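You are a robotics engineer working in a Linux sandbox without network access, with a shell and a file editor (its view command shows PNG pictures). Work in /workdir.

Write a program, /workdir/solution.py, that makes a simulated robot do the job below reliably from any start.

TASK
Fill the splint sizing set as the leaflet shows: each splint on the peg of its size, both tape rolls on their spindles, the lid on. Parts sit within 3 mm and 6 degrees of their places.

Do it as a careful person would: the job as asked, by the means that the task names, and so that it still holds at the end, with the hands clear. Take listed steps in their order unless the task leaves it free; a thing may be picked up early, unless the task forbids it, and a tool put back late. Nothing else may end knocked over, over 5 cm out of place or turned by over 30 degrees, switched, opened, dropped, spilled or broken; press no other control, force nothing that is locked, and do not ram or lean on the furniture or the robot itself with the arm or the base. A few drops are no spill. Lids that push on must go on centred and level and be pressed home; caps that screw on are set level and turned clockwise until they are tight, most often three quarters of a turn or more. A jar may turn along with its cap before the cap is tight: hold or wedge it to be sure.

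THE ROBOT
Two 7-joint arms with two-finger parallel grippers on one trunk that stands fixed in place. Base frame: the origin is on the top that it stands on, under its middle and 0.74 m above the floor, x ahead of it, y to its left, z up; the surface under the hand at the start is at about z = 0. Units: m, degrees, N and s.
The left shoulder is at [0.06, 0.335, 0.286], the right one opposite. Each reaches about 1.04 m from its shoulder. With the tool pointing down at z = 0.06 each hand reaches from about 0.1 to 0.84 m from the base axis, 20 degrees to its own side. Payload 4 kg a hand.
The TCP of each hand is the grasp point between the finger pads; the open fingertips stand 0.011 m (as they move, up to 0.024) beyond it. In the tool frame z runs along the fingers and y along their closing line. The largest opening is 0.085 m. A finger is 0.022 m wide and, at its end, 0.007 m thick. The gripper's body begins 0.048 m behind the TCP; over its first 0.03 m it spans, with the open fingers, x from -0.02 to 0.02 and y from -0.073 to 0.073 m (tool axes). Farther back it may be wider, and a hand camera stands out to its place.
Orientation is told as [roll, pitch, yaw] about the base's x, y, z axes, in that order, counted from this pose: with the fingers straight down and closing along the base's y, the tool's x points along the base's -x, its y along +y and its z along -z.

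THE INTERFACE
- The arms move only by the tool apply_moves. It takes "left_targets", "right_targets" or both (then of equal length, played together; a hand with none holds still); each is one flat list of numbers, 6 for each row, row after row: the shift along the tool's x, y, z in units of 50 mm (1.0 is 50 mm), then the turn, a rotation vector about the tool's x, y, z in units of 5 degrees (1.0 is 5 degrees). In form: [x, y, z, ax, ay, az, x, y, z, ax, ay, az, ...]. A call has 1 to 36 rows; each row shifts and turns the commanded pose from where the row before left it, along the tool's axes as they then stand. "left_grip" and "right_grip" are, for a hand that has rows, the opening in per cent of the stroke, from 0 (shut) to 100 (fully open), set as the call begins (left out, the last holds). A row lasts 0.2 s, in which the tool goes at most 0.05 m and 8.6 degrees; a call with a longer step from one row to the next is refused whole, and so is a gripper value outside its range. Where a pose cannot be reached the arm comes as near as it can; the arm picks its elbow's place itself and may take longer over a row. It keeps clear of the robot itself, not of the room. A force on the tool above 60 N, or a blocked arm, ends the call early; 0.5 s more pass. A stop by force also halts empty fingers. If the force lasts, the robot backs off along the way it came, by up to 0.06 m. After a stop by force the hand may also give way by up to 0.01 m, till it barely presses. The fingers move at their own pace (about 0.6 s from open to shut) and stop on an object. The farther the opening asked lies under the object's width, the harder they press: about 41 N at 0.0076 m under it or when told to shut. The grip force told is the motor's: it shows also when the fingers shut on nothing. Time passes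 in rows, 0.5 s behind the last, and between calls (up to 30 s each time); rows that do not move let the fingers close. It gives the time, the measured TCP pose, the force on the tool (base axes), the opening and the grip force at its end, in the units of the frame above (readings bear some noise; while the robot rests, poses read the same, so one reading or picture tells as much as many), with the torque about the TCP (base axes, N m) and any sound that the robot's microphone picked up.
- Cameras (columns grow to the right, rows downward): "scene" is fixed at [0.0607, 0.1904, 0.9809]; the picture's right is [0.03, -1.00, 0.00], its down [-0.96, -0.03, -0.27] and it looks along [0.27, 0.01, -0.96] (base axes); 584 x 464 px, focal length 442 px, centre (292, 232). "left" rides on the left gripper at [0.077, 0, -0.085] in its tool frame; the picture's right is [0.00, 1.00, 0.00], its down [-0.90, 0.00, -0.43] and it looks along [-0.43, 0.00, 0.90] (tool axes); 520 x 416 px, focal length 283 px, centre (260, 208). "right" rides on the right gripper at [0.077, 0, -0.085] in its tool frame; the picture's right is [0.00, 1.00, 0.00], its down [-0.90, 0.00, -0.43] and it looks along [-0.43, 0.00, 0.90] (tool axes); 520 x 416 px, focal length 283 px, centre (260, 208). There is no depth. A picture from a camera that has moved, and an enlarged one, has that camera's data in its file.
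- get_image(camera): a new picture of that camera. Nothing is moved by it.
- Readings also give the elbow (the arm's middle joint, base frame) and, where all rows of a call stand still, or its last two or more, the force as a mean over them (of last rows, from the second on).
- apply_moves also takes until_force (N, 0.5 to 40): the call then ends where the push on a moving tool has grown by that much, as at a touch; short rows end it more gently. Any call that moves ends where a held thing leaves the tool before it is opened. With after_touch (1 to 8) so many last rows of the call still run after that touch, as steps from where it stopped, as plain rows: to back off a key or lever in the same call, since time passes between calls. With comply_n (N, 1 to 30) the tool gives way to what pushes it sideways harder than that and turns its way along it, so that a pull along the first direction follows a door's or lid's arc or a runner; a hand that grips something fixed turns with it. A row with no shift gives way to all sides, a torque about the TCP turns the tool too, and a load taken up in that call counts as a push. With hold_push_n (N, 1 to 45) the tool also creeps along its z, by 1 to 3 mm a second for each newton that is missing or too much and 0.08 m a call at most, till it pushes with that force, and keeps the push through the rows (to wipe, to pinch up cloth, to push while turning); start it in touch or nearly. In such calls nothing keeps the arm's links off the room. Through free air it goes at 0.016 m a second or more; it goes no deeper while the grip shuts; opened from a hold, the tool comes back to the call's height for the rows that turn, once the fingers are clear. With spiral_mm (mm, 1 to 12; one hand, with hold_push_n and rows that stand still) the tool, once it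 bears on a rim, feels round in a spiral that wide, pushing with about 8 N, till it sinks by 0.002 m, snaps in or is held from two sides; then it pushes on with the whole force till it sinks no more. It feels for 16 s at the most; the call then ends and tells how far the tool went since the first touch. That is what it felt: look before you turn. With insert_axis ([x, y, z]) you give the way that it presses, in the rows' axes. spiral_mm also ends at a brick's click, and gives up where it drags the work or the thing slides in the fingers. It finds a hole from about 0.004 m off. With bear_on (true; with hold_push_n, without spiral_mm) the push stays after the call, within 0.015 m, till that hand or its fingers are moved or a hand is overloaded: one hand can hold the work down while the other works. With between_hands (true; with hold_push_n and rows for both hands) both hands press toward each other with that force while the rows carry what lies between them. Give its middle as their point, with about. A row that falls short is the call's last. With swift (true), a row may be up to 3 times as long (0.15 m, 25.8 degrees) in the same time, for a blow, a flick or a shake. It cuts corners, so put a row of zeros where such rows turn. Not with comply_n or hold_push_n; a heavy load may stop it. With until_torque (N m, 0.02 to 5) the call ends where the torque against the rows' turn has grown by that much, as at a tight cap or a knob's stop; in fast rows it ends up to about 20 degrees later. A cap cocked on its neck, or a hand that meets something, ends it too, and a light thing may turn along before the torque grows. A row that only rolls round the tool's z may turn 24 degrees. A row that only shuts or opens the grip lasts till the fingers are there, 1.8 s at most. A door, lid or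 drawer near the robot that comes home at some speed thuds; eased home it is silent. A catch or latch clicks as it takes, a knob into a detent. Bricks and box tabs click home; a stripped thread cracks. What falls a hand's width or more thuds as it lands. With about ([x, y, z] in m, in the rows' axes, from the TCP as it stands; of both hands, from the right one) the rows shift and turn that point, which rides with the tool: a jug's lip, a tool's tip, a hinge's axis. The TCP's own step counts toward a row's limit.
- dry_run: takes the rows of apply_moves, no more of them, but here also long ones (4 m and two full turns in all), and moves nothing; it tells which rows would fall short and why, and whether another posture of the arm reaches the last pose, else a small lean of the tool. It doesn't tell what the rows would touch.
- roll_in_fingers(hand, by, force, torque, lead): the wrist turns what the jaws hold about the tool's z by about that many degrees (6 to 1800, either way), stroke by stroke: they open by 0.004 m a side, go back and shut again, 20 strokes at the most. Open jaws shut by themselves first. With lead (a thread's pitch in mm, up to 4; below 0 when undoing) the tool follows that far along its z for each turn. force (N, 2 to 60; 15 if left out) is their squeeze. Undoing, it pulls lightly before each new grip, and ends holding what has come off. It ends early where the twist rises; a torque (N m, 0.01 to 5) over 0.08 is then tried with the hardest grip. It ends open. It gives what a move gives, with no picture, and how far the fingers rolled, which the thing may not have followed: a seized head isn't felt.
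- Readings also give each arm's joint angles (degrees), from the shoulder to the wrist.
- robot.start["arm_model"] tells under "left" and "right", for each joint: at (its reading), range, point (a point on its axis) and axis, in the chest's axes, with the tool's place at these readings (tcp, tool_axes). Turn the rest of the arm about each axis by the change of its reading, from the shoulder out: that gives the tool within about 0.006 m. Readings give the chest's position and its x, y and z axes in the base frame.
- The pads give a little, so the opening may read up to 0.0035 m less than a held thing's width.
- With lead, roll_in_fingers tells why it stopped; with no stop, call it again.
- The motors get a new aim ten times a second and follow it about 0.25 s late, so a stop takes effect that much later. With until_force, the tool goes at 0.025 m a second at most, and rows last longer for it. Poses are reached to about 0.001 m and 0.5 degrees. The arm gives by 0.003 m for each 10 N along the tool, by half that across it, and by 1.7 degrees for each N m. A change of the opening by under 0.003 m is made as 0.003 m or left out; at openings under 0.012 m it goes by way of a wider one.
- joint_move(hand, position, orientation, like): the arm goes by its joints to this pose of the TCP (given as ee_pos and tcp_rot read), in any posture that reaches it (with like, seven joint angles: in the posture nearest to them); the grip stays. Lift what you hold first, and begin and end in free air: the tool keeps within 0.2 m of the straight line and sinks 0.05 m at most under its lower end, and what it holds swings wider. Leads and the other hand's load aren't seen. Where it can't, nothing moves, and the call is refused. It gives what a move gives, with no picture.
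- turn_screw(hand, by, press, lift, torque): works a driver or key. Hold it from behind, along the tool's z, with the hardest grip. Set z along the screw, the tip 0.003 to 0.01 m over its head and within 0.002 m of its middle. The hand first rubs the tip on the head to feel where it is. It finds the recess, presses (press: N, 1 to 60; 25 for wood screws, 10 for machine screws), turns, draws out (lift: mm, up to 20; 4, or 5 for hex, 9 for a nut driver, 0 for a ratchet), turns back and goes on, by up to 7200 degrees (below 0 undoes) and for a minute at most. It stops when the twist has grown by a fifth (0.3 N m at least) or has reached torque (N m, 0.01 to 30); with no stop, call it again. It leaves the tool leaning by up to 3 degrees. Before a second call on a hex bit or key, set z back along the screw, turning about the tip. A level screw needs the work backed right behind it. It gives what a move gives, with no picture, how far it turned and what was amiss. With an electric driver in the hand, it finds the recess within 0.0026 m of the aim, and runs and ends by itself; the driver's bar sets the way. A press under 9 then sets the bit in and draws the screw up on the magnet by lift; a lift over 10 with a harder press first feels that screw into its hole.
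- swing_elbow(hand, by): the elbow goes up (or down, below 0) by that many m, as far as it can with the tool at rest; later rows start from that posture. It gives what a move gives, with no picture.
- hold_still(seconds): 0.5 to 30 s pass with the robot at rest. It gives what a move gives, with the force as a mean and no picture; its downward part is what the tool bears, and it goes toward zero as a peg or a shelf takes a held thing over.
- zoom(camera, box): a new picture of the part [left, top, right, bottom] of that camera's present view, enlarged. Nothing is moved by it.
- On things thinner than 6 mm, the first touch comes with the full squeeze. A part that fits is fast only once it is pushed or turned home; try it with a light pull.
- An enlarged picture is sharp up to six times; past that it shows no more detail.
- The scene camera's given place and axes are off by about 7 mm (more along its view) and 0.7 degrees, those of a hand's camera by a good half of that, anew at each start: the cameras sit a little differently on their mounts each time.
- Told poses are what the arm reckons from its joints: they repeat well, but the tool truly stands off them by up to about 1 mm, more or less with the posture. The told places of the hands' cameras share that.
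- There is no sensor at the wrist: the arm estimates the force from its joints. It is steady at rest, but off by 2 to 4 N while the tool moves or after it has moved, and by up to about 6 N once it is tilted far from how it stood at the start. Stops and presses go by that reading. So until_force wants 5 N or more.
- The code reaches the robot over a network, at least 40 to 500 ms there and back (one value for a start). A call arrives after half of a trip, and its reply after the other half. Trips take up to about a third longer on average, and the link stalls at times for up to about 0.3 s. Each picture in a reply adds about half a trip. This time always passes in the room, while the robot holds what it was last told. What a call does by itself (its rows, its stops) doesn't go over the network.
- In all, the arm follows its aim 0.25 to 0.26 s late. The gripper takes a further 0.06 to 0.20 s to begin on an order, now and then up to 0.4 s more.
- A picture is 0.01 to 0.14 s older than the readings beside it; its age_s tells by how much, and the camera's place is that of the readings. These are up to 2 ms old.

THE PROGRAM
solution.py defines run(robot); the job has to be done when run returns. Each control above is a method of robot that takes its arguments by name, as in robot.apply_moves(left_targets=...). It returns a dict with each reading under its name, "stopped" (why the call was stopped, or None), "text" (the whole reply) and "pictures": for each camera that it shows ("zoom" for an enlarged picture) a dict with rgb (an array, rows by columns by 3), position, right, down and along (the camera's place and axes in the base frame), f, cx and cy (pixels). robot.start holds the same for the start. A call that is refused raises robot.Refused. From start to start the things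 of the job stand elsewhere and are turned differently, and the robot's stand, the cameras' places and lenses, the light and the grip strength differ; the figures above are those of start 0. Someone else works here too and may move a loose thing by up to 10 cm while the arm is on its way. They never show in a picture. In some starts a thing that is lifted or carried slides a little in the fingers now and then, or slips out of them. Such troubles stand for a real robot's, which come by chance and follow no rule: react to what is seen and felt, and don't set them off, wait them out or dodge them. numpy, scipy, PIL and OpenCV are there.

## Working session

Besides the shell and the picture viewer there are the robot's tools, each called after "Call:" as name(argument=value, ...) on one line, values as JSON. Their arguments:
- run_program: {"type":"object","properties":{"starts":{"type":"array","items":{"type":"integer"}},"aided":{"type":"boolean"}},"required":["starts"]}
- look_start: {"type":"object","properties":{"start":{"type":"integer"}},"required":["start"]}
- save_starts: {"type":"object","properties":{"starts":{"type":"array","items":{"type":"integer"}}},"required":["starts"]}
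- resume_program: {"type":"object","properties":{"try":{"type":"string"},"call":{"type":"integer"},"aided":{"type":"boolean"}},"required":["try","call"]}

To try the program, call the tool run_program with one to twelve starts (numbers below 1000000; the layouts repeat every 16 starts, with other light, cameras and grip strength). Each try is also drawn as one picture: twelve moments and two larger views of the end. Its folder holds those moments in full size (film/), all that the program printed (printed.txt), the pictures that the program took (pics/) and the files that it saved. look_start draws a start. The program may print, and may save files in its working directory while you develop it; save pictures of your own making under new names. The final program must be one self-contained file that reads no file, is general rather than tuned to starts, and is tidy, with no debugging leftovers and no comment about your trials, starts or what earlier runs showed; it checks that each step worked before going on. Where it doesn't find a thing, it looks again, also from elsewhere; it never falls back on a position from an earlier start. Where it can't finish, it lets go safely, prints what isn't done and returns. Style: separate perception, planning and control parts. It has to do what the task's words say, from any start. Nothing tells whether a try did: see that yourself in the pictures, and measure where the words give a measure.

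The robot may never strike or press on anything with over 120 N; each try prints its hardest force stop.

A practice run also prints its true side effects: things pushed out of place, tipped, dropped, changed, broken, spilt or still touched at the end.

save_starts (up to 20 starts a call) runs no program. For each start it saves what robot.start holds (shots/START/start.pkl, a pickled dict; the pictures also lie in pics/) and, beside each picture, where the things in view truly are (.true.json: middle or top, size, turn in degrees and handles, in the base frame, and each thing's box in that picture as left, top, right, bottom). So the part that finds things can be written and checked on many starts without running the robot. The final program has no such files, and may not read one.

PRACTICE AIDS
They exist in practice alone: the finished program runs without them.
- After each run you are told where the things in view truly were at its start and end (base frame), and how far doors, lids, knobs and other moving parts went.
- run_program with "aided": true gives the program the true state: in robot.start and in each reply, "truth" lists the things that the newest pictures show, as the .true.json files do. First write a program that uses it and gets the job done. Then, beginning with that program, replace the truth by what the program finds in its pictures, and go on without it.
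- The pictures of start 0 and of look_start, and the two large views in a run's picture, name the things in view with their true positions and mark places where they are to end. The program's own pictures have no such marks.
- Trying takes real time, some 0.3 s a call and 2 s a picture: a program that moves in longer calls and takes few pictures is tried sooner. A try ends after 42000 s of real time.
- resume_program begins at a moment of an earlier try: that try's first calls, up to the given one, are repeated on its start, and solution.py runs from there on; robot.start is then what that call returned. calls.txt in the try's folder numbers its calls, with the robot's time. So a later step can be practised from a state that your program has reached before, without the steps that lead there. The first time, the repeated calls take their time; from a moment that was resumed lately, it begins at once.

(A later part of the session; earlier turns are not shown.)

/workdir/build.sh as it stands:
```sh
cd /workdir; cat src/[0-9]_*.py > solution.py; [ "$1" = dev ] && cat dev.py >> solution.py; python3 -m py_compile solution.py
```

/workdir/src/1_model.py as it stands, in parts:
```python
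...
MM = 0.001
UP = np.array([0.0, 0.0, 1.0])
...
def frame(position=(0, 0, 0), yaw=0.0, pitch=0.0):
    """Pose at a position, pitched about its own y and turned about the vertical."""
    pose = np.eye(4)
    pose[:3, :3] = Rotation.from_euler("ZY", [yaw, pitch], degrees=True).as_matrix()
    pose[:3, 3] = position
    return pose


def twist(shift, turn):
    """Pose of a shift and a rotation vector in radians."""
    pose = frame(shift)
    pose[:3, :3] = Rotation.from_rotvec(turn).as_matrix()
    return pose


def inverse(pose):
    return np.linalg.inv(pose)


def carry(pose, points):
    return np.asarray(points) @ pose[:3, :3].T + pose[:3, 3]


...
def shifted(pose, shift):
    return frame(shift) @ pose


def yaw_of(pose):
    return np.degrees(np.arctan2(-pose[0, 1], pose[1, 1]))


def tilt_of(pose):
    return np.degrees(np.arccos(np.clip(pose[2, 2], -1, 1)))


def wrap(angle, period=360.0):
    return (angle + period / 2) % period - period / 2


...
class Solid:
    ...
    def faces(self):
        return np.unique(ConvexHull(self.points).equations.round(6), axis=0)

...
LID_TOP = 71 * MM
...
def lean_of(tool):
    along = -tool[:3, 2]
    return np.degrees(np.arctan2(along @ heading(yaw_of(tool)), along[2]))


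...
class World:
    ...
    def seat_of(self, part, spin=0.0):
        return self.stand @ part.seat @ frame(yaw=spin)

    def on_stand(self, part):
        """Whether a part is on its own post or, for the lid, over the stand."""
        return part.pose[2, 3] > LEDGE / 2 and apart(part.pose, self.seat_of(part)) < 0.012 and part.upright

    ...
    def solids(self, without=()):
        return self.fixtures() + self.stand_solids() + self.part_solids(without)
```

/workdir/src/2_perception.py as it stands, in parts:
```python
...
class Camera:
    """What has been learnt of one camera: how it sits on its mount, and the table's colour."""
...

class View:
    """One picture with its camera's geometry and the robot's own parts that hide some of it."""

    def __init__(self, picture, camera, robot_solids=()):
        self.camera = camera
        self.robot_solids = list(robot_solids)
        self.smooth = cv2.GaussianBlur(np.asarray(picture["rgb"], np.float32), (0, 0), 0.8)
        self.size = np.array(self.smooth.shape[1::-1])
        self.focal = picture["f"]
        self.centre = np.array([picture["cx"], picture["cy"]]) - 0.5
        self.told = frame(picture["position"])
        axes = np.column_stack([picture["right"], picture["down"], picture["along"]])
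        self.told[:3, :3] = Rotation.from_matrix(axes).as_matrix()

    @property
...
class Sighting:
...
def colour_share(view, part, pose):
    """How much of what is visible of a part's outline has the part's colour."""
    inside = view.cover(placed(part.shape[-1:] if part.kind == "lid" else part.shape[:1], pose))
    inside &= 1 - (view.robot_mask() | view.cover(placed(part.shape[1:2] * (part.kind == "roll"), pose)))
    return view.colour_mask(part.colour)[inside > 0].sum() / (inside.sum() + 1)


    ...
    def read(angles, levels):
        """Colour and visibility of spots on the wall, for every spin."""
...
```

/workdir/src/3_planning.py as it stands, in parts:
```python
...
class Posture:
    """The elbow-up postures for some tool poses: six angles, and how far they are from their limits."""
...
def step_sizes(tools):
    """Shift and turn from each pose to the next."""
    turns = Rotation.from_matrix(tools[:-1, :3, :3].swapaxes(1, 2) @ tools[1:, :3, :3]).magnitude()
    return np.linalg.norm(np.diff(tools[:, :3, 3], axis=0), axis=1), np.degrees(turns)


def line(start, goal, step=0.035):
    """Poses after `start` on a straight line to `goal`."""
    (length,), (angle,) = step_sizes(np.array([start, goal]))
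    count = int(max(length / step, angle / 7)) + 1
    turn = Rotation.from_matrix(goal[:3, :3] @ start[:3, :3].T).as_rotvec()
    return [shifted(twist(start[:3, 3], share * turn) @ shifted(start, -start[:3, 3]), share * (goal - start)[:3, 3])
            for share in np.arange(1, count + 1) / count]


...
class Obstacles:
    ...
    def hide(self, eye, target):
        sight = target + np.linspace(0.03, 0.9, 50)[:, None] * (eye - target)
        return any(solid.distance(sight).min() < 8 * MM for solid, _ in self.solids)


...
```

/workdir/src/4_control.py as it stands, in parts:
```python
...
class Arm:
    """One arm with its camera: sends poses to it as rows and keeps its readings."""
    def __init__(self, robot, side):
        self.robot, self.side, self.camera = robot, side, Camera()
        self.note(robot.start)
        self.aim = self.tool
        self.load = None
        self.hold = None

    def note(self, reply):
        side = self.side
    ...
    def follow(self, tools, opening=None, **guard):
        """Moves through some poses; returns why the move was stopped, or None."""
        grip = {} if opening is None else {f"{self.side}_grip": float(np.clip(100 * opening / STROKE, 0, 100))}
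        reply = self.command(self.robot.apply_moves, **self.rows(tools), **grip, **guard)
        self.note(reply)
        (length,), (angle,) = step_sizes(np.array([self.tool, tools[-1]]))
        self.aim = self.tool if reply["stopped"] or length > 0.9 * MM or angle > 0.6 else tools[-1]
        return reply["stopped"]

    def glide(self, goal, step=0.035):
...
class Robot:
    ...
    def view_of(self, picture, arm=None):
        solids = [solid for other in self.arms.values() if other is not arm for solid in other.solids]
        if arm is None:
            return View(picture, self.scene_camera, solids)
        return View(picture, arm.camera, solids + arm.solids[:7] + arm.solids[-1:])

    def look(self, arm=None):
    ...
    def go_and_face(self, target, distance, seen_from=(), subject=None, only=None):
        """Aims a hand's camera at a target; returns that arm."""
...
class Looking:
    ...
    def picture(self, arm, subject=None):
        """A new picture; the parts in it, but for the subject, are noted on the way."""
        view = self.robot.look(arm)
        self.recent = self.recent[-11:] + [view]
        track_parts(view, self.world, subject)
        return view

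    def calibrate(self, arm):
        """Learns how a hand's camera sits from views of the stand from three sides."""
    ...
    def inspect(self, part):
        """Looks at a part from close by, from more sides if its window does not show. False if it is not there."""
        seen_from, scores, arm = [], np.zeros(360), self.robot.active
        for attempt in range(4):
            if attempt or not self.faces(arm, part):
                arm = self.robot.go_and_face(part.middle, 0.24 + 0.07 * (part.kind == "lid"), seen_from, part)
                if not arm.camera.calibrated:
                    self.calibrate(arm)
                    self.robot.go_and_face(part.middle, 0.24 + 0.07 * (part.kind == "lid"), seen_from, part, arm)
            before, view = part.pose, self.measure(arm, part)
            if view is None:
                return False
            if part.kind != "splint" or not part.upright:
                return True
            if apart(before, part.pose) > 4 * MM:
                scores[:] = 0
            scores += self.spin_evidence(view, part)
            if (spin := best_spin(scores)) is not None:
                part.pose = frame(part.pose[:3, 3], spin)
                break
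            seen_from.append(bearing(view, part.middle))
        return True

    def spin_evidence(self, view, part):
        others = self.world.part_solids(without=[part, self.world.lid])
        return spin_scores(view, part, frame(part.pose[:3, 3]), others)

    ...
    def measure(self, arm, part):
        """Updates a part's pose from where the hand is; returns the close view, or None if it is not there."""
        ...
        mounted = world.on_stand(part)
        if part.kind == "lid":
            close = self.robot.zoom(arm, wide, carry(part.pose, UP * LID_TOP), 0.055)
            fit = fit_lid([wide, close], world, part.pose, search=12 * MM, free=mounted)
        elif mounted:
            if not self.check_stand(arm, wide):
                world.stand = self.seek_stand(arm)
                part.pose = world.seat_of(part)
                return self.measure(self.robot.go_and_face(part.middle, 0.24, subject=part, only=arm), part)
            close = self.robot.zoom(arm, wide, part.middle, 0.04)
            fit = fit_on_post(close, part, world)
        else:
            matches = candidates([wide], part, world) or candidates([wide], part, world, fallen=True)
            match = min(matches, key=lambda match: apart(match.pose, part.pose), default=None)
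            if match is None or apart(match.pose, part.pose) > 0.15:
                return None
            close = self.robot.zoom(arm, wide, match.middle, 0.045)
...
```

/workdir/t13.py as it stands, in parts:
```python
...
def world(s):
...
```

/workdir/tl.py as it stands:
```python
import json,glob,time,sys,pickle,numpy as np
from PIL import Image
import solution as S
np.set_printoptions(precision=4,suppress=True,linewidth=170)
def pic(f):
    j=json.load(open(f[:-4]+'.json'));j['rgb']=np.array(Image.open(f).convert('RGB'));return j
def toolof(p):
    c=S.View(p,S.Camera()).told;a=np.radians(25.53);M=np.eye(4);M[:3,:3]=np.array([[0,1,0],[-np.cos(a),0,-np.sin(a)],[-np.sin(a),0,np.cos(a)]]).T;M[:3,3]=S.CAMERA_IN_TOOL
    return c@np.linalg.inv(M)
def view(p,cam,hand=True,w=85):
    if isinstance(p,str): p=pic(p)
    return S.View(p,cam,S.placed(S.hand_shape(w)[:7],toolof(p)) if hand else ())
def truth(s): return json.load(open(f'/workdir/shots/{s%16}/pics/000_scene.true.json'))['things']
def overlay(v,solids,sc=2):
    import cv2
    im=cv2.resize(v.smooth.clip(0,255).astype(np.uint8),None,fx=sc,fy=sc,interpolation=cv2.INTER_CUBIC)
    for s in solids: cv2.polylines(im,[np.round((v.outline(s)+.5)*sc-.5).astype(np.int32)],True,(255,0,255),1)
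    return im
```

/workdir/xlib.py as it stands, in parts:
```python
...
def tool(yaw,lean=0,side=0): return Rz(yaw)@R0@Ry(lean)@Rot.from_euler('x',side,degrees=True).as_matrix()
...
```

```bash
cd /workdir && python3 - <<'E'
import json
t=json.load(open('shots/1/pics/000_scene.true.json'))
print(t.keys())
for x in t['things']: print(x)
E
ls runs/010_start1; tail -30 runs/010_start1/printed.txt; head -c 3000 runs/010_start1/dev.txt
```

```text
dict_keys(['time_s', 'things'])
{'name': 'sizing stand', 'centre': [0.352, 0.202, 0.025], 'size': [0.256, 0.128, 0.05], 'yaw': -136.0, 'tilt': 0, 'foot_top_z': [0.0, 0.05], 'box': [216, 231, 379, 314]}
{'name': 'white mallet splint', 'centre': [0.534, 0.37, 0.02], 'size': [0.019, 0.019, 0.039], 'yaw': 12.0, 'tilt': 0, 'foot_top_z': [0.0, 0.039], 'box': [134, 263, 149, 277]}
{'name': 'yellow mallet splint', 'centre': [0.171, -0.081, 0.021], 'size': [0.02, 0.02, 0.041], 'yaw': -123.0, 'tilt': 0, 'foot_top_z': [0.0, 0.041], 'box': [489, 213, 507, 229]}
{'name': 'orange mallet splint', 'centre': [0.131, 0.188, 0.022], 'size': [0.022, 0.022, 0.044], 'yaw': -45.0, 'tilt': 0, 'foot_top_z': [0.0, 0.044], 'box': [399, 354, 416, 370]}
{'name': 'red mallet splint', 'centre': [0.394, 0.426, 0.023], 'size': [0.023, 0.023, 0.046], 'yaw': 146.0, 'tilt': 0, 'foot_top_z': [0.0, 0.046], 'box': [168, 349, 186, 366]}
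{'name': 'purple mallet splint', 'centre': [0.278, -0.03, 0.024], 'size': [0.025, 0.025, 0.048], 'yaw': -79.0, 'tilt': 0, 'foot_top_z': [0.0, 0.048], 'box': [418, 189, 437, 210]}
{'name': 'blue mallet splint', 'centre': [0.219, 0.01, 0.025], 'size': [0.027, 0.027, 0.05], 'yaw': -142.0, 'tilt': 0, 'foot_top_z': [0.0, 0.05], 'box': [429, 230, 450, 251]}
{'name': 'green mallet splint', 'centre': [0.48, 0.515, 0.026], 'size': [0.028, 0.028, 0.052], 'yaw': 30.0, 'tilt': 0, 'foot_top_z': [0.0, 0.052], 'box': [83, 351, 109, 371]}
{'name': 'black mallet splint', 'centre': [0.313, 0.363, 0.027], 'size': [0.03, 0.03, 0.054], 'yaw': 67.0, 'tilt': 0, 'foot_top_z': [0.0, 0.054], 'box': [233, 353, 254, 374]}
{'name': 'strapping tape roll', 'centre': [0.458, 0.35, 0.013], 'size': [0.044, 0.044, 0.025], 'yaw': 155.0, 'tilt': 0, 'foot_top_z': [0.0, 0.025], 'box': [168, 278, 199, 308]}
{'name': 'strapping tape roll', 'centre': [0.256, 0.322, 0.013], 'size': [0.044, 0.044, 0.025], 'yaw': 74.0, 'tilt': 0, 'foot_top_z': [0.0, 0.025], 'box': [274, 355, 303, 385]}
{'name': 'sizing set lid', 'centre': [0.467, 0.099, 0.047], 'size': [0.256, 0.128, 0.093], 'yaw': -135.0, 'tilt': 0, 'foot_top_z': [0.0, 0.093], 'box': [206, 128, 372, 221]}
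{'name': 'sizing set leaflet', 'centre': [0.585, -0.048, 0.133], 'size': [0.42, 0.193, 0.265], 'yaw': -135.0, 'tilt': 0, 'foot_top_z': [0.0, 0.265], 'box': [151, 0, 438, 133]}
calls.txt
dev.txt
film
film.png
pics
printed.txt
solution.py
red splint (size 4): there is no viewpoint to be had
red splint (size 4): there is no viewpoint to be had
red splint (size 4): there is no viewpoint to be had
red splint (size 4): there is no viewpoint to be had
red splint (size 4): there is no viewpoint to be had
red splint (size 4): there is no viewpoint to be had
red splint (size 4): there is no viewpoint to be had
red splint (size 4): there is no viewpoint to be had
red splint (size 4): there is no viewpoint to be had
Not done: red splint (size 4)
[28s c20] survey [350. 200.   0.] y-135.0 t0.0 leaf [580.2 -47.7   0. ] y-132.7 t0.0 black[305. 366.] green[478. 513.] blue[220.   8.] purple[277. -33.] red[395. 427.] orange[122. 191.] yellow[171. -84.] white[528. 373.] tape[254. 320.] tape[458. 352.] navy[465.  95.]
[35s c22] drive right [ 360. -330.  396.] y180 l0 roll 2 elb 17
[38s c24] drive left [309. 370. 166.] y45 l6 roll 146 elb 26
[41s c27] drive left [352. 202. 171.] y45 l6 roll 110 elb 51
[41s c28] fit_stand [352.5 202.2   2.4] y-135.3 t0.0 sup 0.94 seen 0.89
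[46s c30] drive left [347. 201. 171.] y165 l6 roll -12 elb 11
[46s c31] fit_stand [350.3 202.5   2.4] y-135.3 t0.1 sup 0.98 seen 0.81
[51s c33] drive left [351. 197. 171.] y-75 l6 roll -132 elb 17
[51s c34] fit_stand [351.1 200.7   2.4] y-135.3 t0.0 sup 0.97 seen 0.80
[51s c34] calibrate_mount [ 0.7 -1.9  1.9] [-0.2 -0.3 -0.2]/10 [351.3 201.8   0. ] y-135.3 t0.0
[54s c36] drive left [307. 361. 166.] y-75 l6 roll -106 elb 9
[54s c38] fit_resting black [311.6 362.6  -1. ] y0.0 t0.0 sup 0.76 seen 1.00
[54s c38] best_spin None max 0.5
[58s c40] drive left [306. 363. 165.] y180 l6 roll 10 elb 4
[58s c42] fit_resting black [312.1 362.7  -0.6] y0.0 t0.0 sup 0.76 seen 1.00
[58s c42] best_spin 67.4 max 14.8
[58s c42] transfer == black splint (size 8) left yaw -113 lean -16 spin 0 goal [346.8 155.2  22. ] y-135.3 t0.0
[64s c45] drive left [323. 390. 124.] y-113 l-16 roll -27 elb 13
[64s c47] fit_resting black [311.1 361.6  -1.4] y67.4 t0.0 sup 0.78 seen 1.00
[70s c50] feel_towards short 0.0 err[ 0.8 -0.3  0. ]
[72s c51] set_opening 25.3 -> 29.5 F 18.0
[72s c53] fit_held black d[-1.  -1.1  0.9] rot[-0.3  1.2  0.1] sup 0.73 seen 0.60 col 0.78
[84s c60] drive left [344. 153. 134.] y45 l-16 roll 60 elb 45 w 29.5 F 18.2
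[84s c62] fit_held black d[ 1.2  0.1 -0.4] rot[ 0.1  0.1 -0. ] sup 0.94 seen 0.55 col 0.91
[84s c62] fit_stand [351.7 201.9  -0.1] y-135.3 t0.0 sup 0.94 seen 0.51
[90s c65] feel_towards short 1.4 err[1.1 1.1 1.4]
[91s c66] set_opening 40.8 -> 40.8 F 0.0
[93s c68] fit_stand [351.3 201.6  -0.1] y-135.4 t0.0 sup 0.91 seen 0.63
[93s c69] fit_on_post black d[ 0.   0.1 -1.2] sup 0.80 seen 1.00 col 0.91
[93s c69] best_spin -135.8 max 11.1
[93s c69] in_place black splint (size 8) True [-0.1 -0.1 -1.2] y-0.4 t0.0
[99s c71] drive left [473. 510. 165.] y-150 l6 roll 4 elb 37
[99s c73] fit_resting green [478.6 514.2  -0.7] y-0.0 t0.0 sup 0.83 seen 1.00
[99s c73] best_spin 30.4 max 6.9
[99s c73] transfer == green splint (size 7) left yaw -162 lean 0 spin 0 goal [379.5 187.3  22. ] y-135.4 t0.0
[101s c75] drive left [479. 514. 122.] y-162 l0 roll 15 elb 32
[101s c77] fit_resting green [478.3 514.5  -1.2] y30.4 t0.0 sup 0.83 seen 1.00
[108s c80] feel_towards short 1.0 err[ 0.2 -0.8  1. ]
[109s c81] set_opening 23.7 -> 27.6 F 18.1
[109s c83] fit_held green d[ 0.9 -0.2 -1.2] rot[-0.3 -1.4 -0. ] sup 0.91 seen 0.58 col 0.92
[119s c88] drive left [379. 187. 133.] y33 l-0 roll 112 elb 46 w 27.6 F 18.0
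[119s c90] fit_held green d[ 2.7 -0.2 -0.6] rot[
```

```bash
cd /workdir && sh build.sh && python3 - <<'E'
import pickle,numpy as np, solution as S
from scipy.spatial.transform import Rotation as R
np.set_printoptions(precision=5,suppress=True,linewidth=170)
for s in range(0,16,2):
    st=pickle.load(open(f'shots/{s}/start.pkl','rb'))
    if s==0: print({k:v for k,v in st.items() if k not in('pictures','arm_model','text','truth')}); print({k:v for k,v in st['pictures']['left'].items() if k!='rgb'})
    for side in ('left','right'):
        class Rb: start=st
        a=S.Arm(Rb,side); v=S.View(st['pictures'][side],S.Camera())
        m=S.inverse(a.tool)@v.told
        print(s,side,m[:3,3]*1e3,R.from_matrix(m[:3,:3]).as_rotvec(degrees=True),v.focal)
E
```

```text
{'stopped': None, 't': 0.0, 'left_ee_pos': [0.4178, 0.5133, 0.318], 'left_tcp_rot': [0.0, 0.0, 0.0], 'left_force': [0.0, 0.0, 0.0], 'left_moment': [0.0, 0.0, 0.0], 'left_gripper_width': 0.0851, 'left_grasp_force': 0.0, 'left_joint angles': [0.8, 14.2, 36.5, 90.4, -8.6, 78.2, -143.4], 'left_elbow': [0.167, 0.3351, 0.6929], 'right_ee_pos': [0.3741, 0.0435, 0.3397], 'right_tcp_rot': [0.0, -0.2, 0.0], 'right_force': [0.0, 0.0, 0.0], 'right_moment': [0.0, 0.0, 0.0], 'right_gripper_width': 0.0851, 'right_grasp_force': 0.2, 'right_joint angles': [52.9, 24.3, 5.0, 69.4, -1.9, 86.3, 131.8], 'right_elbow': [0.1689, -0.1948, 0.6688], 'chest position': [-0.0, 0.0001, 0.2859], 'chest axes': [[1.0, 0.0002, 0.0], [-0.0002, 1.0, 0.0], [0.0, 0.0, 1.0]]}
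{'position': array([0.3402, 0.5134, 0.4031]), 'right': array([ 0.0001,  1.    , -0.    ]), 'down': array([ 0.9023, -0.0001,  0.431 ]), 'along': array([ 0.431 , -0.0001, -0.9023]), 'f': 283.0, 'cx': 260.0, 'cy': 208.0, 'age_s': 0.053}
0 left [ 77.6   0.1 -85.1] [-20.02105 -20.02547  88.3792 ] 283.0
0 right [ 77.30352  -0.7     -85.07036] [-19.97603 -20.02678  88.42919] 283.0
2 left [ 77.2   1.2 -85.5] [-19.97462 -19.9702   88.2863 ] 283.0
2 right [ 77.55205  -0.25193 -84.83605] [-19.92954 -19.95939  88.29537] 283.0
4 left [ 77.60023  -0.06456 -85.2    ] [-19.89883 -20.03591  88.47782] 283.0
4 right [ 77.   -1.  -84.9] [-19.98307 -20.01601  88.47168] 283.0
6 left [ 75.20023   0.06875 -84.5    ] [-19.9966  -19.9519   88.41016] 283.0
6 right [ 76.44984   1.03369 -85.13356] [-19.93389 -19.94587  88.49424] 283.0
8 left [ 77.10163   0.86543 -84.9    ] [-20.01113 -20.01796  88.32282] 283.0
8 right [ 77.39953   0.18691 -84.90046] [-20.02773 -19.96883  88.40587] 283.0
10 left [ 76.9  -1.  -85.1] [-19.96556 -20.15573  88.35764] 283.0
10 right [ 75.45328  -0.9     -84.13182] [-19.96319 -20.16755  88.33068] 283.0
12 left [ 77.    0.9 -84.9] [-20.02492 -20.06227  88.38217] 283.0
12 right [ 77.80058   0.26421 -84.7    ] [-20.04156 -20.04734  88.31512] 283.0
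14 left [ 76.79866  -0.83404 -85.2    ] [-19.84275 -19.88819  88.41587] 283.0
14 right [ 76.30457  -0.84794 -84.76552] [-19.87816 -19.89543  88.44037] 283.0
```

```bash
cd /workdir && cp -r src src_v1 && python3 - <<'E'
import re
def sub(f,a,b,n=1):
    s=open(f).read(); assert s.count(a)>=1,(f,a); assert n!=1 or s.count(a)==1,(f,a,s.count(a)); open(f,'w').write(s.replace(a,b))
P,L,C,M='src/2_perception.py','src/3_planning.py','src/4_control.py','src/1_model.py'
sub(P,'''class View:
    """One picture with its camera's geometry and the robot's own parts that hide some of it."""

    def __init__(self, picture, camera, robot_solids=()):
        self.camera = camera
''','''def camera_pose(picture):
    pose = frame(picture["position"])
    axes = np.column_stack([picture["right"], picture["down"], picture["along"]])
    pose[:3, :3] = Rotation.from_matrix(axes).as_matrix()
    return pose


class View:
    """One picture with its camera's geometry and the robot's own parts that hide some of it."""

    def __init__(self, picture, camera, told, robot_solids=()):
        self.camera, self.told = camera, told
''')
sub(P,'''        self.told = frame(picture["position"])
        axes = np.column_stack([picture["right"], picture["down"], picture["along"]])
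        self.told[:3, :3] = Rotation.from_matrix(axes).as_matrix()
''','')
sub(C,'''        self.aim = self.tool
        self.load = None
        self.hold = None
''','''        self.aim = self.tool
        self.camera_in_tool = inverse(self.tool) @ camera_pose(robot.start["pictures"][side])
        self.load = None
        self.hold = None
''')
sub(C,'''        (length,), (angle,) = step_sizes(np.array([self.tool, tools[-1]]))
        self.aim = self.tool if reply["stopped"] or length > 0.9 * MM or angle > 0.6 else tools[-1]
''','''        (length,), (angle,) = step_sizes(np.array([self.tool, tools[-1]]))
        astray = reply["stopped"] or length > 2.5 * MM or angle > 1.5
        self.aim = self.tool if astray else between(tools[-1], self.tool, 0.4)
''')
sub(C,'''            return View(picture, self.scene_camera, solids)
        return View(picture, arm.camera, solids + arm.solids[:7] + arm.solids[-1:])
''','''            return View(picture, self.scene_camera, camera_pose(picture), solids)
        return View(picture, arm.camera, arm.tool @ arm.camera_in_tool, solids + arm.solids[:7] + arm.solids[-1:])
''')
sub(L,'''def line(start, goal, step=0.035):
    """Poses after `start` on a straight line to `goal`."""
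    (length,), (angle,) = step_sizes(np.array([start, goal]))
    count = int(max(length / step, angle / 7)) + 1
    turn = Rotation.from_matrix(goal[:3, :3] @ start[:3, :3].T).as_rotvec()
    return [shifted(twist(start[:3, 3], share * turn) @ shifted(start, -start[:3, 3]), share * (goal - start)[:3, 3])
            for share in np.arange(1, count + 1) / count]
''','''def between(start, goal, share):
    step = inverse(start) @ goal
    return start @ twist(share * step[:3, 3], share * Rotation.from_matrix(step[:3, :3]).as_rotvec())


def line(start, goal, step=0.035):
    """Poses after `start` on a straight line to `goal`."""
    (length,), (angle,) = step_sizes(np.array([start, goal]))
    count = int(max(length / step, angle / 7)) + 1
    return [between(start, goal, share) for share in np.arange(1, count + 1) / count]
''')
sub(L,'''        sight = target + np.linspace(0.03, 0.9, 50)[:, None] * (eye - target)
        return any(solid.distance(sight).min() < 8 * MM for solid, _ in self.solids)
''','''        """Whether anything stands in a line of sight, but for what is at the target itself."""
        sight = target + np.linspace(0, 0.9, 50)[:, None] * (eye - target)
        gaps = (solid.distance(sight) for solid, _ in self.solids)
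        return any(gap.min() < min(8 * MM, gap[0]) and gap[0] > 0 for gap in gaps)
''')
sub(C,'''            if attempt or not self.faces(arm, part):
                arm = self.robot.go_and_face(part.middle, 0.24 + 0.07 * (part.kind == "lid"), seen_from, part)
                if not arm.camera.calibrated:
                    self.calibrate(arm)
                    self.robot.go_and_face(part.middle, 0.24 + 0.07 * (part.kind == "lid"), seen_from, part, arm)
''','''            if attempt or not self.faces(arm, part):
                arm = self.face(part, seen_from)
''')
sub(C,'''    def spin_evidence(self, view, part):''','''    def face(self, part, seen_from=(), only=None):
        """Aims a calibrated camera at a part; returns its arm."""
        target, distance = (carry(part.pose, UP * LID_TOP), 0.29) if part.kind == "lid" else (part.middle, 0.24)
        arm = self.robot.go_and_face(target, distance, seen_from, part, only)
        if not arm.camera.calibrated:
            self.calibrate(arm)
            self.robot.go_and_face(target, distance, seen_from, part, arm)
        return arm

    def spin_evidence(self, view, part):''')
sub(C,'''self.measure(self.robot.go_and_face(part.middle, 0.24, subject=part, only=arm), part)''','''self.measure(self.face(part, only=arm), part)''')
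E
sed -i 's/c=S.View(p,S.Camera()).told/c=S.camera_pose(p)/; s/return S.View(p,cam,S.placed/return S.View(p,cam,S.camera_pose(p),S.placed/' tl.py
cat > dev.py <<'E'


# ---------------- DEV LAYER ----------------
import time as _time, sys as _sys, pickle as _pickle
np.set_printoptions(precision=1, suppress=True, linewidth=200)
_T=[0.0]; _N=[0]; _LOG=open('dev.txt','w'); _TRUE={}; _JOB=[None]; _LAST={}
def _log(*a): print(f'[{_T[0]:.0f}s c{_N[0]}]',*a,file=_LOG,flush=True)
def _p(pose): return 'None' if pose is None else f'{pose[:3,3]*1e3} y{yaw_of(pose):.1f} t{tilt_of(pose):.1f}'
def _key(t):
    n=t['name']
    if 'splint' in n: return n.split()[0]
    if 'tape' in n: return 'tape'
    return {'sizing set lid':'navy','sizing stand':'stand'}.get(n,n)
def _truth(r):
    tr=r.get('truth')
    if not tr: return
    for t in (tr['things'] if isinstance(tr,dict) else tr):
        if 'centre' not in t: continue
        k=_key(t); c=np.array(t['centre'])
        if k=='tape':
            ks=[x for x in ('tape0','tape1') if x in _TRUE]
            near=min(ks,key=lambda x:np.linalg.norm(_TRUE[x][0]-c),default=None)
            k='tape%d'%len(ks) if len(ks)<2 and (near is None or np.linalg.norm(_TRUE[near][0]-c)>.005) else near
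        old=_TRUE.get(k); _TRUE[k]=(c,t['yaw'],t['tilt'])
        J=_JOB[0]; held=[a.load.colour for a in J.robot.arms.values() if a.load is not None] if J else []
        if old is not None and not any(k.startswith(h) for h in held) and k!=_LAST.get('held') and not k.startswith(_LAST.get('held','?')):
            if np.linalg.norm(old[0]-c)>.0019 or abs(wrap(old[1]-t['yaw']))>1.5 or abs(old[2]-t['tilt'])>1.5:
                _log('## TRUTH moved',k,old[0]*1e3,old[1:],'->',c*1e3,t['yaw'],t['tilt'])
        if held: _LAST['held']=held[0]
def _err(p,pose):
    m=carry(pose,UP*p.height/2); ks=[k for k in _TRUE if k.startswith(p.colour)]
    if not ks: return ''
    c,y,t=min((_TRUE[k] for k in ks),key=lambda x:np.linalg.norm(x[0]-m))
    return f' | true-est {(c-m)*1e3} y{wrap(y-yaw_of(pose)):.0f} tilt {t}/{tilt_of(pose):.0f}'
class _Spy:
    def __init__(s,r): s._r=r; s.start=r.start; s.Refused=r.Refused; _truth(r.start)
    def __getattr__(s,n):
        f=getattr(s._r,n)
        def g(**k):
            try: r=f(**k)
            except s._r.Refused as e: _log('REFUSED',n,e); raise
            _N[0]+=1; _T[0]=r.get('t',_T[0]) or _T[0]
            if r.get('stopped'): _log('  stop:',n,r['stopped'][:130])
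            if n=='dry_run' and 'every row' not in r['text']: _log('  dry:',r['text'][:300])
            if r.get('sound') or 'hear' in r['text'] or 'thud' in r['text']: _log('  sound:',r.get('sound'),[l for l in r['text'].split('\n') if 'hear' in l or 'thud' in l])
            if n in('get_image','zoom'): _truth(r)
            return r
        return g
def _wrap(owner,name,show):
    f=owner[name] if isinstance(owner,dict) else getattr(owner,name)
    def g(*a,**k):
        try: r=f(*a,**k)
        except Setback as e: _log('  !!',name,e); raise
        m=show(r,*a,**k)
        if m: _log(name,m)
        return r
    if isinstance(owner,dict): owner[name]=g
    else: setattr(owner,name,g)
_G=globals()
_f=lambda r:f'{_p(r.pose)} sup {r.support:.2f} seen {r.seen:.2f}'
_wrap(Job,'__init__',lambda r,s,*a:_JOB.__setitem__(0,s))
_wrap(_G,'fit_stand',lambda r,*a,**k:_f(r))
_wrap(_G,'fit_lid',lambda r,v,w,*a,**k:_f(r)+_err(w.lid,r.pose))
_wrap(_G,'fit_resting',lambda r,v,p,*a:p.colour+' '+_f(r)+_err(p,r.pose))
_wrap(_G,'fit_on_post',lambda r,v,p,w:p.colour+f' d{(r.pose-w.seat_of(p))[:3,3]*1e3} sup {r.support:.2f} seen {r.seen:.2f} col {colour_share(v,p,r.pose):.2f}'+_err(p,r.pose))
def _held(r,vs,p,tool,hold,*a,**k):
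    h=inverse(tool)@r.pose; m=UP*p.height/2 if p.kind!='lid' else UP*.082
    return f'{p.colour} d{(carry(h,m)-carry(hold,m))*1e3} rot{Rotation.from_matrix(h[:3,:3]@hold[:3,:3].T).as_rotvec(degrees=True)} sup {r.support:.2f} seen {r.seen:.2f} col {colour_share(vs[-1],p,r.pose):.2f}'+_err(p,tool@hold)
_wrap(_G,'fit_held',_held)
_wrap(_G,'best_spin',lambda r,s:f'{None if r is None else round(wrap(r),1)} max {s.max():.1f}')
_wrap(_G,'calibrate_mount',lambda r,c,*a:f'{c.mount[:3,3]*1e3} {Rotation.from_matrix(c.mount[:3,:3]).as_rotvec(degrees=True)*10}/10 {_p(r)}')
_wrap(Planner,'transfer',lambda r,s,p,*a:f'== {p.name} '+('None' if r is None else f'{r.side} yaw {yaw_of(r.grasp):.0f} lean {lean_of(r.grasp):.0f} spin {r.spin} goal {_p(r.goal)}'))
_wrap(Looking,'survey',lambda r,s:' '.join([_p(s.world.stand),'leaf',_p(s.world.leaflet)]+[p.colour+str(None if p.pose is None else (p.pose[:2,3]*1e3).round()) for p in s.world.parts]))
_wrap(Arm,'feel_towards',lambda r,s,g,*a,**k:f'short {r*1e3:.1f} err{(s.tool-g)[:3,3]*1e3}')
_wrap(Arm,'set_opening',lambda r,s,o:f'{o*1e3:.1f} -> {s.opening*1e3:.1f} F {s.squeeze}')
_wrap(Robot,'drive',lambda r,s,a,g,*b:f'{a.side} {(g[:3,3]*1e3).round()} y{yaw_of(g):.0f} l{lean_of(g):.0f} roll {a.roll:.0f} elb {np.linalg.norm(a.elbow-Posture(a.side,a.tool).elbow[0])*1e3:.0f}'+(f' w {a.opening*1e3:.1f} F {a.squeeze}' if a.load else ''))
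_wrap(Job,'in_place',lambda r,s,p:f'{p.name} {r} {_p(inverse(s.world.seat_of(p))@p.pose)}' if s.world.on_stand(p) else '')
for _n in ('transfer','recover'): _wrap(Handling,_n,lambda *a,**k:'')
_wrap(Looking,'locate',lambda *a,**k:'')
_run=run
def run(robot):
    t=_time.process_time(); _run(_Spy(robot)); _log('END cpu',round(_time.process_time()-t))
    for k,v in _TRUE.items(): _log('TRUE',k,v[0]*1e3,v[1:])
E
sh build.sh dev
```

```text
(no output)
```

Call:
run_program(starts=[0,5], aided=true)

```text
start 0: the program ran to its end; ended at 706 s after 464 calls; force stops 0; side effects: none; picture: runs/013_start0/film.png
truly, at the start (base frame, m): sizing stand middle [0.371, 0.224, 0.025], turned -139.0 degrees; white mallet splint middle [0.537, 0.343, 0.02], turned 27.0 degrees; yellow mallet splint middle [0.176, 0.17, 0.021], turned -171.0 degrees; orange mallet splint middle [0.296, -0.019, 0.022], turned -175.0 degrees; red mallet splint middle [0.552, 0.254, 0.023], turned 103.0 degrees; purple mallet splint middle [0.212, 0.108, 0.024], turned 89.0 degrees; blue mallet splint middle [0.134, 0.212, 0.025], turned -102.0 degrees; green mallet splint middle [0.496, 0.448, 0.026], turned -7.0 degrees; black mallet splint middle [0.273, 0.336, 0.027], turned -164.0 degrees; strapping tape roll middle [0.573, 0.48, 0.013], turned 120.0 degrees; strapping tape roll middle [0.166, 0.053, 0.013], turned 64.0 degrees; sizing set lid middle [0.46, 0.09, 0.047], turned -134.0 degrees; sizing set leaflet middle [0.593, -0.038, 0.133], turned -137.0 degrees
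truly, at the end (base frame, m): sizing stand middle [0.371, 0.224, 0.025], turned -139.0 degrees; white mallet splint middle [0.429, 0.312, 0.042], turned -138.0 degrees; yellow mallet splint middle [0.395, 0.282, 0.043], turned -138.0 degrees; orange mallet splint middle [0.36, 0.252, 0.044], turned -138.0 degrees; red mallet splint middle [0.326, 0.221, 0.045], turned -140.0 degrees; purple mallet splint middle [0.468, 0.269, 0.046], turned -140.0 degrees; blue mallet splint middle [0.433, 0.238, 0.047], turned -138.0 degrees; green mallet splint middle [0.399, 0.208, 0.048], turned -139.0 degrees; black mallet splint middle [0.364, 0.178, 0.049], turned -139.0 degrees; strapping tape roll middle [0.32, 0.141, 0.035], turned 36.0 degrees; strapping tape roll middle [0.166, 0.053, 0.013], turned 64.0 degrees; sizing set lid middle [0.371, 0.224, 0.061], turned -139.0 degrees; sizing set leaflet middle [0.593, -0.038, 0.133], turned -137.0 degrees; set sleeves carton middle [0.237, -0.414, 0.06], turned -133.0 degrees
black splint (size 8): the black splint (size 8) does not go on
tape roll 2: there is no viewpoint to be had
tape roll 2: the left arm has no way there
tape roll 2: the left arm has no way there
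tape roll 2: the left arm has no way there
tape roll 2: the left arm has no way there
tape roll 2: the left arm has no way there
tape roll 2: the left arm has no way there
tape roll 2: the left arm has no way there
tape roll 2: the left arm has no way there
tape roll 2: the left arm has no way there
Not done: tape roll 2

start 5: the program ran to its end; ended at 4757 s after 3156 calls; force stops 0; side effects: none; picture: runs/013_start5/film.png
truly, at the start (base frame, m): sizing stand middle [0.37, 0.218, 0.025], turned -135.0 degrees; white mallet splint middle [0.655, 0.236, 0.02], turned -147.0 degrees; yellow mallet splint middle [0.219, 0.078, 0.021], turned 2.0 degrees; orange mallet splint middle [0.347, 0.007, 0.022], turned -93.0 degrees; red mallet splint middle [0.508, 0.36, 0.023], turned 1.0 degrees; purple mallet splint middle [0.068, 0.056, 0.024], turned -103.0 degrees; blue mallet splint middle [0.308, 0.327, 0.025], turned 27.0 degrees; green mallet splint middle [0.516, 0.451, 0.026], turned 53.0 degrees; black mallet splint middle [0.355, 0.528, 0.027], turned 33.0 degrees; strapping tape roll middle [0.586, 0.287, 0.013], turned 125.0 degrees; strapping tape roll middle [0.221, 0.236, 0.013], turned -56.0 degrees; sizing set lid middle [0.492, 0.125, 0.047], turned -133.0 degrees; sizing set leaflet middle [0.618, -0.012, 0.133], turned -137.0 degrees
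truly, at the end (base frame, m): sizing stand middle [0.369, 0.218, 0.025], turned -136.0 degrees; white mallet splint middle [0.422, 0.309, 0.042], turned -136.0 degrees; yellow mallet splint middle [0.389, 0.277, 0.043], turned -135.0 degrees; orange mallet splint middle [0.357, 0.245, 0.044], turned -136.0 degrees; red mallet splint middle [0.324, 0.212, 0.045], turned -140.0 degrees; purple mallet splint middle [0.464, 0.268, 0.046], turned -135.0 degrees; blue mallet splint middle [0.43, 0.236, 0.047], turned -136.0 degrees; green mallet splint middle [0.398, 0.203, 0.048], turned -135.0 degrees; black mallet splint middle [0.364, 0.171, 0.049], turned -135.0 degrees; strapping tape roll middle [0.283, 0.173, 0.035], turned 44.0 degrees; strapping tape roll middle [0.323, 0.131, 0.035], turned -65.0 degrees; sizing set lid middle [0.37, 0.217, 0.061], turned -135.0 degrees; sizing set leaflet middle [0.618, -0.012, 0.133], turned -137.0 degrees; set sleeves carton middle [0.237, -0.414, 0.06], turned -133.0 degrees
black splint (size 8): the black splint (size 8) does not go on
green splint (size 7): the green splint (size 7) is not where it was
green splint (size 7): the green splint (size 7) cannot be found
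green splint (size 7): the green splint (size 7) cannot be found
green splint (size 7): the green splint (size 7) cannot be found
green splint (size 7): the green splint (size 7) cannot be found
green splint (size 7): the green splint (size 7) cannot be found
green splint (size 7): the green splint (size 7) cannot be found
green splint (size 7): the green splint (size 7) cannot be found
green splint (size 7): the green splint (size 7) cannot be found
purple splint (size 5): the purple splint (size 5) cannot be found
purple splint (size 5): the purple splint (size 5) cannot be found
purple splint (size 5): the purple splint (size 5) cannot be found
purple splint (size 5): the purple splint (size 5) cannot be found
purple splint (size 5): the purple splint (size 5) cannot be found
purple splint (size 5): the purple splint (size 5) cannot be found
purple splint (size 5): the purple splint (size 5) cannot be found
red splint (size 4): the red splint (size 4) cannot be found
red splint (size 4): the red splint (size 4) cannot be found
red splint (size 4): the red splint (size 4) cannot be found
red splint (size 4): the red splint (size 4) cannot be found
red splint (size 4): the red splint (size 4) cannot be found
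red splint (size 4): the red splint (size 4) cannot be found
red splint (size 4): the red splint (size 4) cannot be found
red splint (size 4): the red splint (size 4) cannot be found
red splint (size 4): the red splint (size 4) cannot be found
Not done: green splint (size 7), purple splint (size 5), red splint (size 4)
```

```bash
cd /workdir; cut -c1-190 runs/013_start0/dev.txt | sed -n 1,75p
```

```text
[36s c20] survey [370. 220.   0.] y-138.0 t0.0 leaf [592.6 -38.3   0. ] y-137.8 t0.0 black[278. 328.] green[497. 441.] blue[129. 212.] purple[210. 107.] red[549. 245.] orange[302. -17.] yell
[44s c22] drive right [ 355. -278.  396.] y-170 l0 roll 1 elb 11
[47s c24] drive left [282. 332. 166.] y45 l6 roll 142 elb 14
[50s c26] drive left [372. 222. 171.] y45 l6 roll 118 elb 40
[50s c27] fit_stand [372.7 229.9  -2.3] y-138.4 t0.3 sup 0.94 seen 0.87
[56s c29] drive left [367. 221. 171.] y165 l6 roll -4 elb 3
[56s c30] fit_stand [362.9 221.2  -2.2] y-138.3 t0.2 sup 0.97 seen 0.82
[62s c32] drive left [371. 217. 171.] y-75 l6 roll -123 elb 40
[62s c33] fit_stand [376.2 217.9  -2. ] y-138.3 t0.2 sup 0.97 seen 0.81
[62s c33] calibrate_mount [-4.5 -4.6 -4.2] [1.9 1.4 1. ]/10 [370.6 223.    0. ] y-138.4 t0.0
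[65s c35] drive left [282. 324. 166.] y-45 l6 roll -140 elb 14
[65s c37] fit_resting black [273.2 335.4  -0.7] y0.0 t0.0 sup 0.84 seen 1.00 | true-est [-0.2  0.6  0.5] y-164 tilt 0/0
[65s c37] best_spin -163.7 max 11.7
[65s c37] transfer == black splint (size 8) right yaw -170 lean 8 spin 0 goal [363.6 176.7  22. ] y-138.4 t0.0
[73s c40] drive left [ 60. 630. 396.] y-90 l0 roll -15 elb 86
[78s c42] drive right [371. 220. 171.] y-90 l6 roll -32 elb 10
[78s c43] fit_stand [368.5 222.1  -1.8] y-138.9 t0.4 sup 0.98 seen 0.84
[86s c46] drive right [373. 224. 171.] y30 l6 roll -143 elb 50
[86s c47] fit_stand [374.6 221.3  -2.3] y-138.9 t0.5 sup 0.94 seen 0.88
[92s c50] drive right [425. 191. 157.] y-30 l30 roll -106 elb 42
[92s c51] fit_stand [370.4 220.4  -3.3] y-138.7 t0.4 sup 0.95 seen 0.76
[92s c51] calibrate_mount [ 1.7 -1.4 -2.7] [-1.5  3.3  0.3]/10 [371.6 223.5   0. ] y-138.8 t0.0
[99s c53] drive right [259. 333. 123.] y-170 l8 roll 59 elb 42
[99s c55] fit_resting black [274.  335.2  -0.6] y-0.0 t0.0 sup 0.74 seen 1.00 | true-est [-1.   0.8  0.5] y-164 tilt 0/0
[99s c55] fit_resting black [274.2 335.3  -0. ] y-0.0 t0.0 sup 0.50 seen 1.00 | true-est [-1.2  0.7 -0.1] y-164 tilt 0/0
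[99s c55] fit_resting black [287.9 339.8  14.9] y-161.9 t90.0 sup 0.33 seen 1.00 | true-est [10.9  4.7 12.1] y-2 tilt 0/90
[99s c55] fit_resting black [283.4 340.4  14.9] y-153.8 t90.0 sup 0.26 seen 1.00 | true-est [14.   7.6 12.1] y-10 tilt 0/90
[99s c55] fit_resting black [283.6 323.6  14.9] y147.2 t90.0 sup 0.27 seen 1.00 | true-est [12.2 -2.3 12.1] y49 tilt 0/90
[108s c58] feel_towards short -2.2 err[-1.  -1.7 -2.4]
[109s c59] set_opening 25.3 -> 29.6 F 20.0
[109s c61] fit_held black d[ 0.3  0.4 -0.6] rot[-0.1 -1.1 -0. ] sup 0.88 seen 0.58 col 0.73 | true-est [-1.5 -0.2  0.5] y-163 tilt 0/0
[114s c63]   !! transfer the black splint (size 8) does not go on
[124s c67] drive right [ -3. 170. 131.] y170 l8 roll 109 elb 26 w 29.6 F 19.3
[124s c69] fit_held black d[ 0.1  0.4 -0.4] rot[-0.1 -1.  -0. ] sup 0.95 seen 0.59 col 0.74 | true-est [-0.3  0.   1.1] y-163 tilt 0/0
[132s c72] feel_towards short 1.3 err[-0.3  0.2  1.3]
[134s c73] set_opening 40.8 -> 40.7 F 0.1
[136s c76] fit_resting black [ -1.4 170.2  -1.2] y-20.0 t0.0 sup 0.78 seen 1.00 | true-est [ 0.4 -0.2  1. ] y-163 tilt 0/0
[136s c76] best_spin 177.3 max 4.3
[136s c76] transfer == black splint (size 8) right yaw 177 lean 0 spin 0 goal [364.3 177.2  22. ] y-138.8 t0.0
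[140s c78] drive right [ -1. 170. 122.] y177 l0 roll 102 elb 18
[140s c80] fit_resting black [ -1.  170.2  -1.4] y177.3 t0.0 sup 0.75 seen 1.00 | true-est [-0.  -0.2  1.2] y-0 tilt 0/0
[148s c83] feel_towards short -0.8 err[ 0.5  0.  -0.8]
[149s c84] set_opening 25.3 -> 29.6 F 18.5
[149s c86] fit_held black d[ 1.   0.3 -1.1] rot[-0.2 -1.1 -0. ] sup 0.90 seen 0.57 col 0.67 | true-est [-0.  -0.3  1.2] y-0 tilt 0/0
[159s c90] drive right [365. 178. 131.] y-139 l0 roll 25 elb 43 w 29.6 F 19.5
[159s c92] fit_held black d[ 0.5  0.3 -0.7] rot[-0.2 -0.7 -0. ] sup 0.95 seen 0.57 col 0.93 | true-est [-0.6  1.   1.1] y-0 tilt 0/0
[159s c92] fit_stand [372.  223.3   0.1] y-138.7 t0.0 sup 0.98 seen 0.51
[167s c95] feel_towards short 0.7 err[-0.5 -0.2  0.7]
[168s c96] set_opening 40.8 -> 40.7 F 0.0
[170s c98] fit_stand [371.8 223.1   0.1] y-138.8 t0.0 sup 0.91 seen 0.60
[170s c99] fit_on_post black d[ 0.1 -0.  -1.2] sup 0.82 seen 1.00 col 0.89 | true-est [-0.6  1.2  1.1] y-0 tilt 0/0
[170s c99] best_spin -138.8 max 10.5
[170s c99] in_place black splint (size 8) True [-0.1  0.1 -1.2] y-0.0 t0.0
[175s c101] drive right [465. 396. 151.] y-120 l30 roll 9 elb 38
[175s c103] fit_resting green [497.2 447.6  -0.3] y-0.0 t0.0 sup 0.94 seen 1.00 | true-est [-1.2  0.4  0.2] y-7 tilt 0/0
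[175s c103] best_spin -6.6 max 11.1
[175s c103] transfer == green splint (size 7) left yaw 149 lean 0 spin 0 goal [399.1 207.1  22. ] y-138.8 t0.0
[183s c105] drive right [ 355. -278.  396.] y-170 l0 roll -1 elb 4
[192s c108] drive left [497. 448. 122.] y149 l0 roll 40 elb 33
[192s c110] fit_resting green [496.6 447.7  -0.5] y-6.6 t0.0 sup 0.91 seen 1.00 | true-est [-0.6  0.3  0.5] y-0 tilt 0/0
[200s c113] feel_towards short -0.1 err[ 0.4 -0.6 -0.1]
[201s c114] set_opening 23.7 -> 28.1 F 20.0
[201s c116] fit_held green d[ 0.4  0.5 -0.4] rot[-0.  -0.8 -0. ] sup 0.95 seen 0.59 col 0.92 | true-est [-0.6  0.4  0.5] y-0 tilt 0/0
[215s c121] drive left [398. 207. 132.] y17 l-0 roll 128 elb 61 w 28.1 F 19.3
[215s c123] fit_held green d[ 0.2  0.5 -0.2] rot[ 0.1 -0.6 -0. ] sup 0.95 seen 0.59 col 0.92 | true-est [-0.9  1.   0.4] y-0 tilt 0/0
[215s c123] fit_stand [371.  222.9   0.1] y-138.4 t0.0 sup 0.93 seen 0.65
[223s c126] feel_towards short 1.6 err[0.8 0.1 1.6]
[224s c127] set_opening 39.2 -> 39.1 F 0.0
[226s c129] fit_stand [371.1 223.2   0.2] y-138.4 t0.0 sup 0.89 seen 0.75
[226s c130] fit_on_post green d[ 0.1 -0.1  1.2] sup 0.61 seen 1.00 col 0.73 | true-est [ 0.5  0.6 -1.2] y-1 tilt 0/0
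[226s c130] best_spin -138.0 max 13.3
[226s c130] in_place green splint (size 7) True [0.  0.1 1.2] y0.4 t0.0
[234s c133] drive left [168. 221. 160.] y15 l18 roll 152 elb 9
[234s c135] fit_resting blue [134.5 212.2  -0.5] y0.0 t0.0 sup 0.74 seen 1.00 | true-est [-0.5 -0.2  0.6] y-102 tilt 0/0
[234s c135] fit_resting blue [134.5 212.2  -0. ] y0.0 t0.0 sup 0.72 seen 1.00 | true-est [-0.5 -0.2  0. ] y-102 tilt 0/0
```

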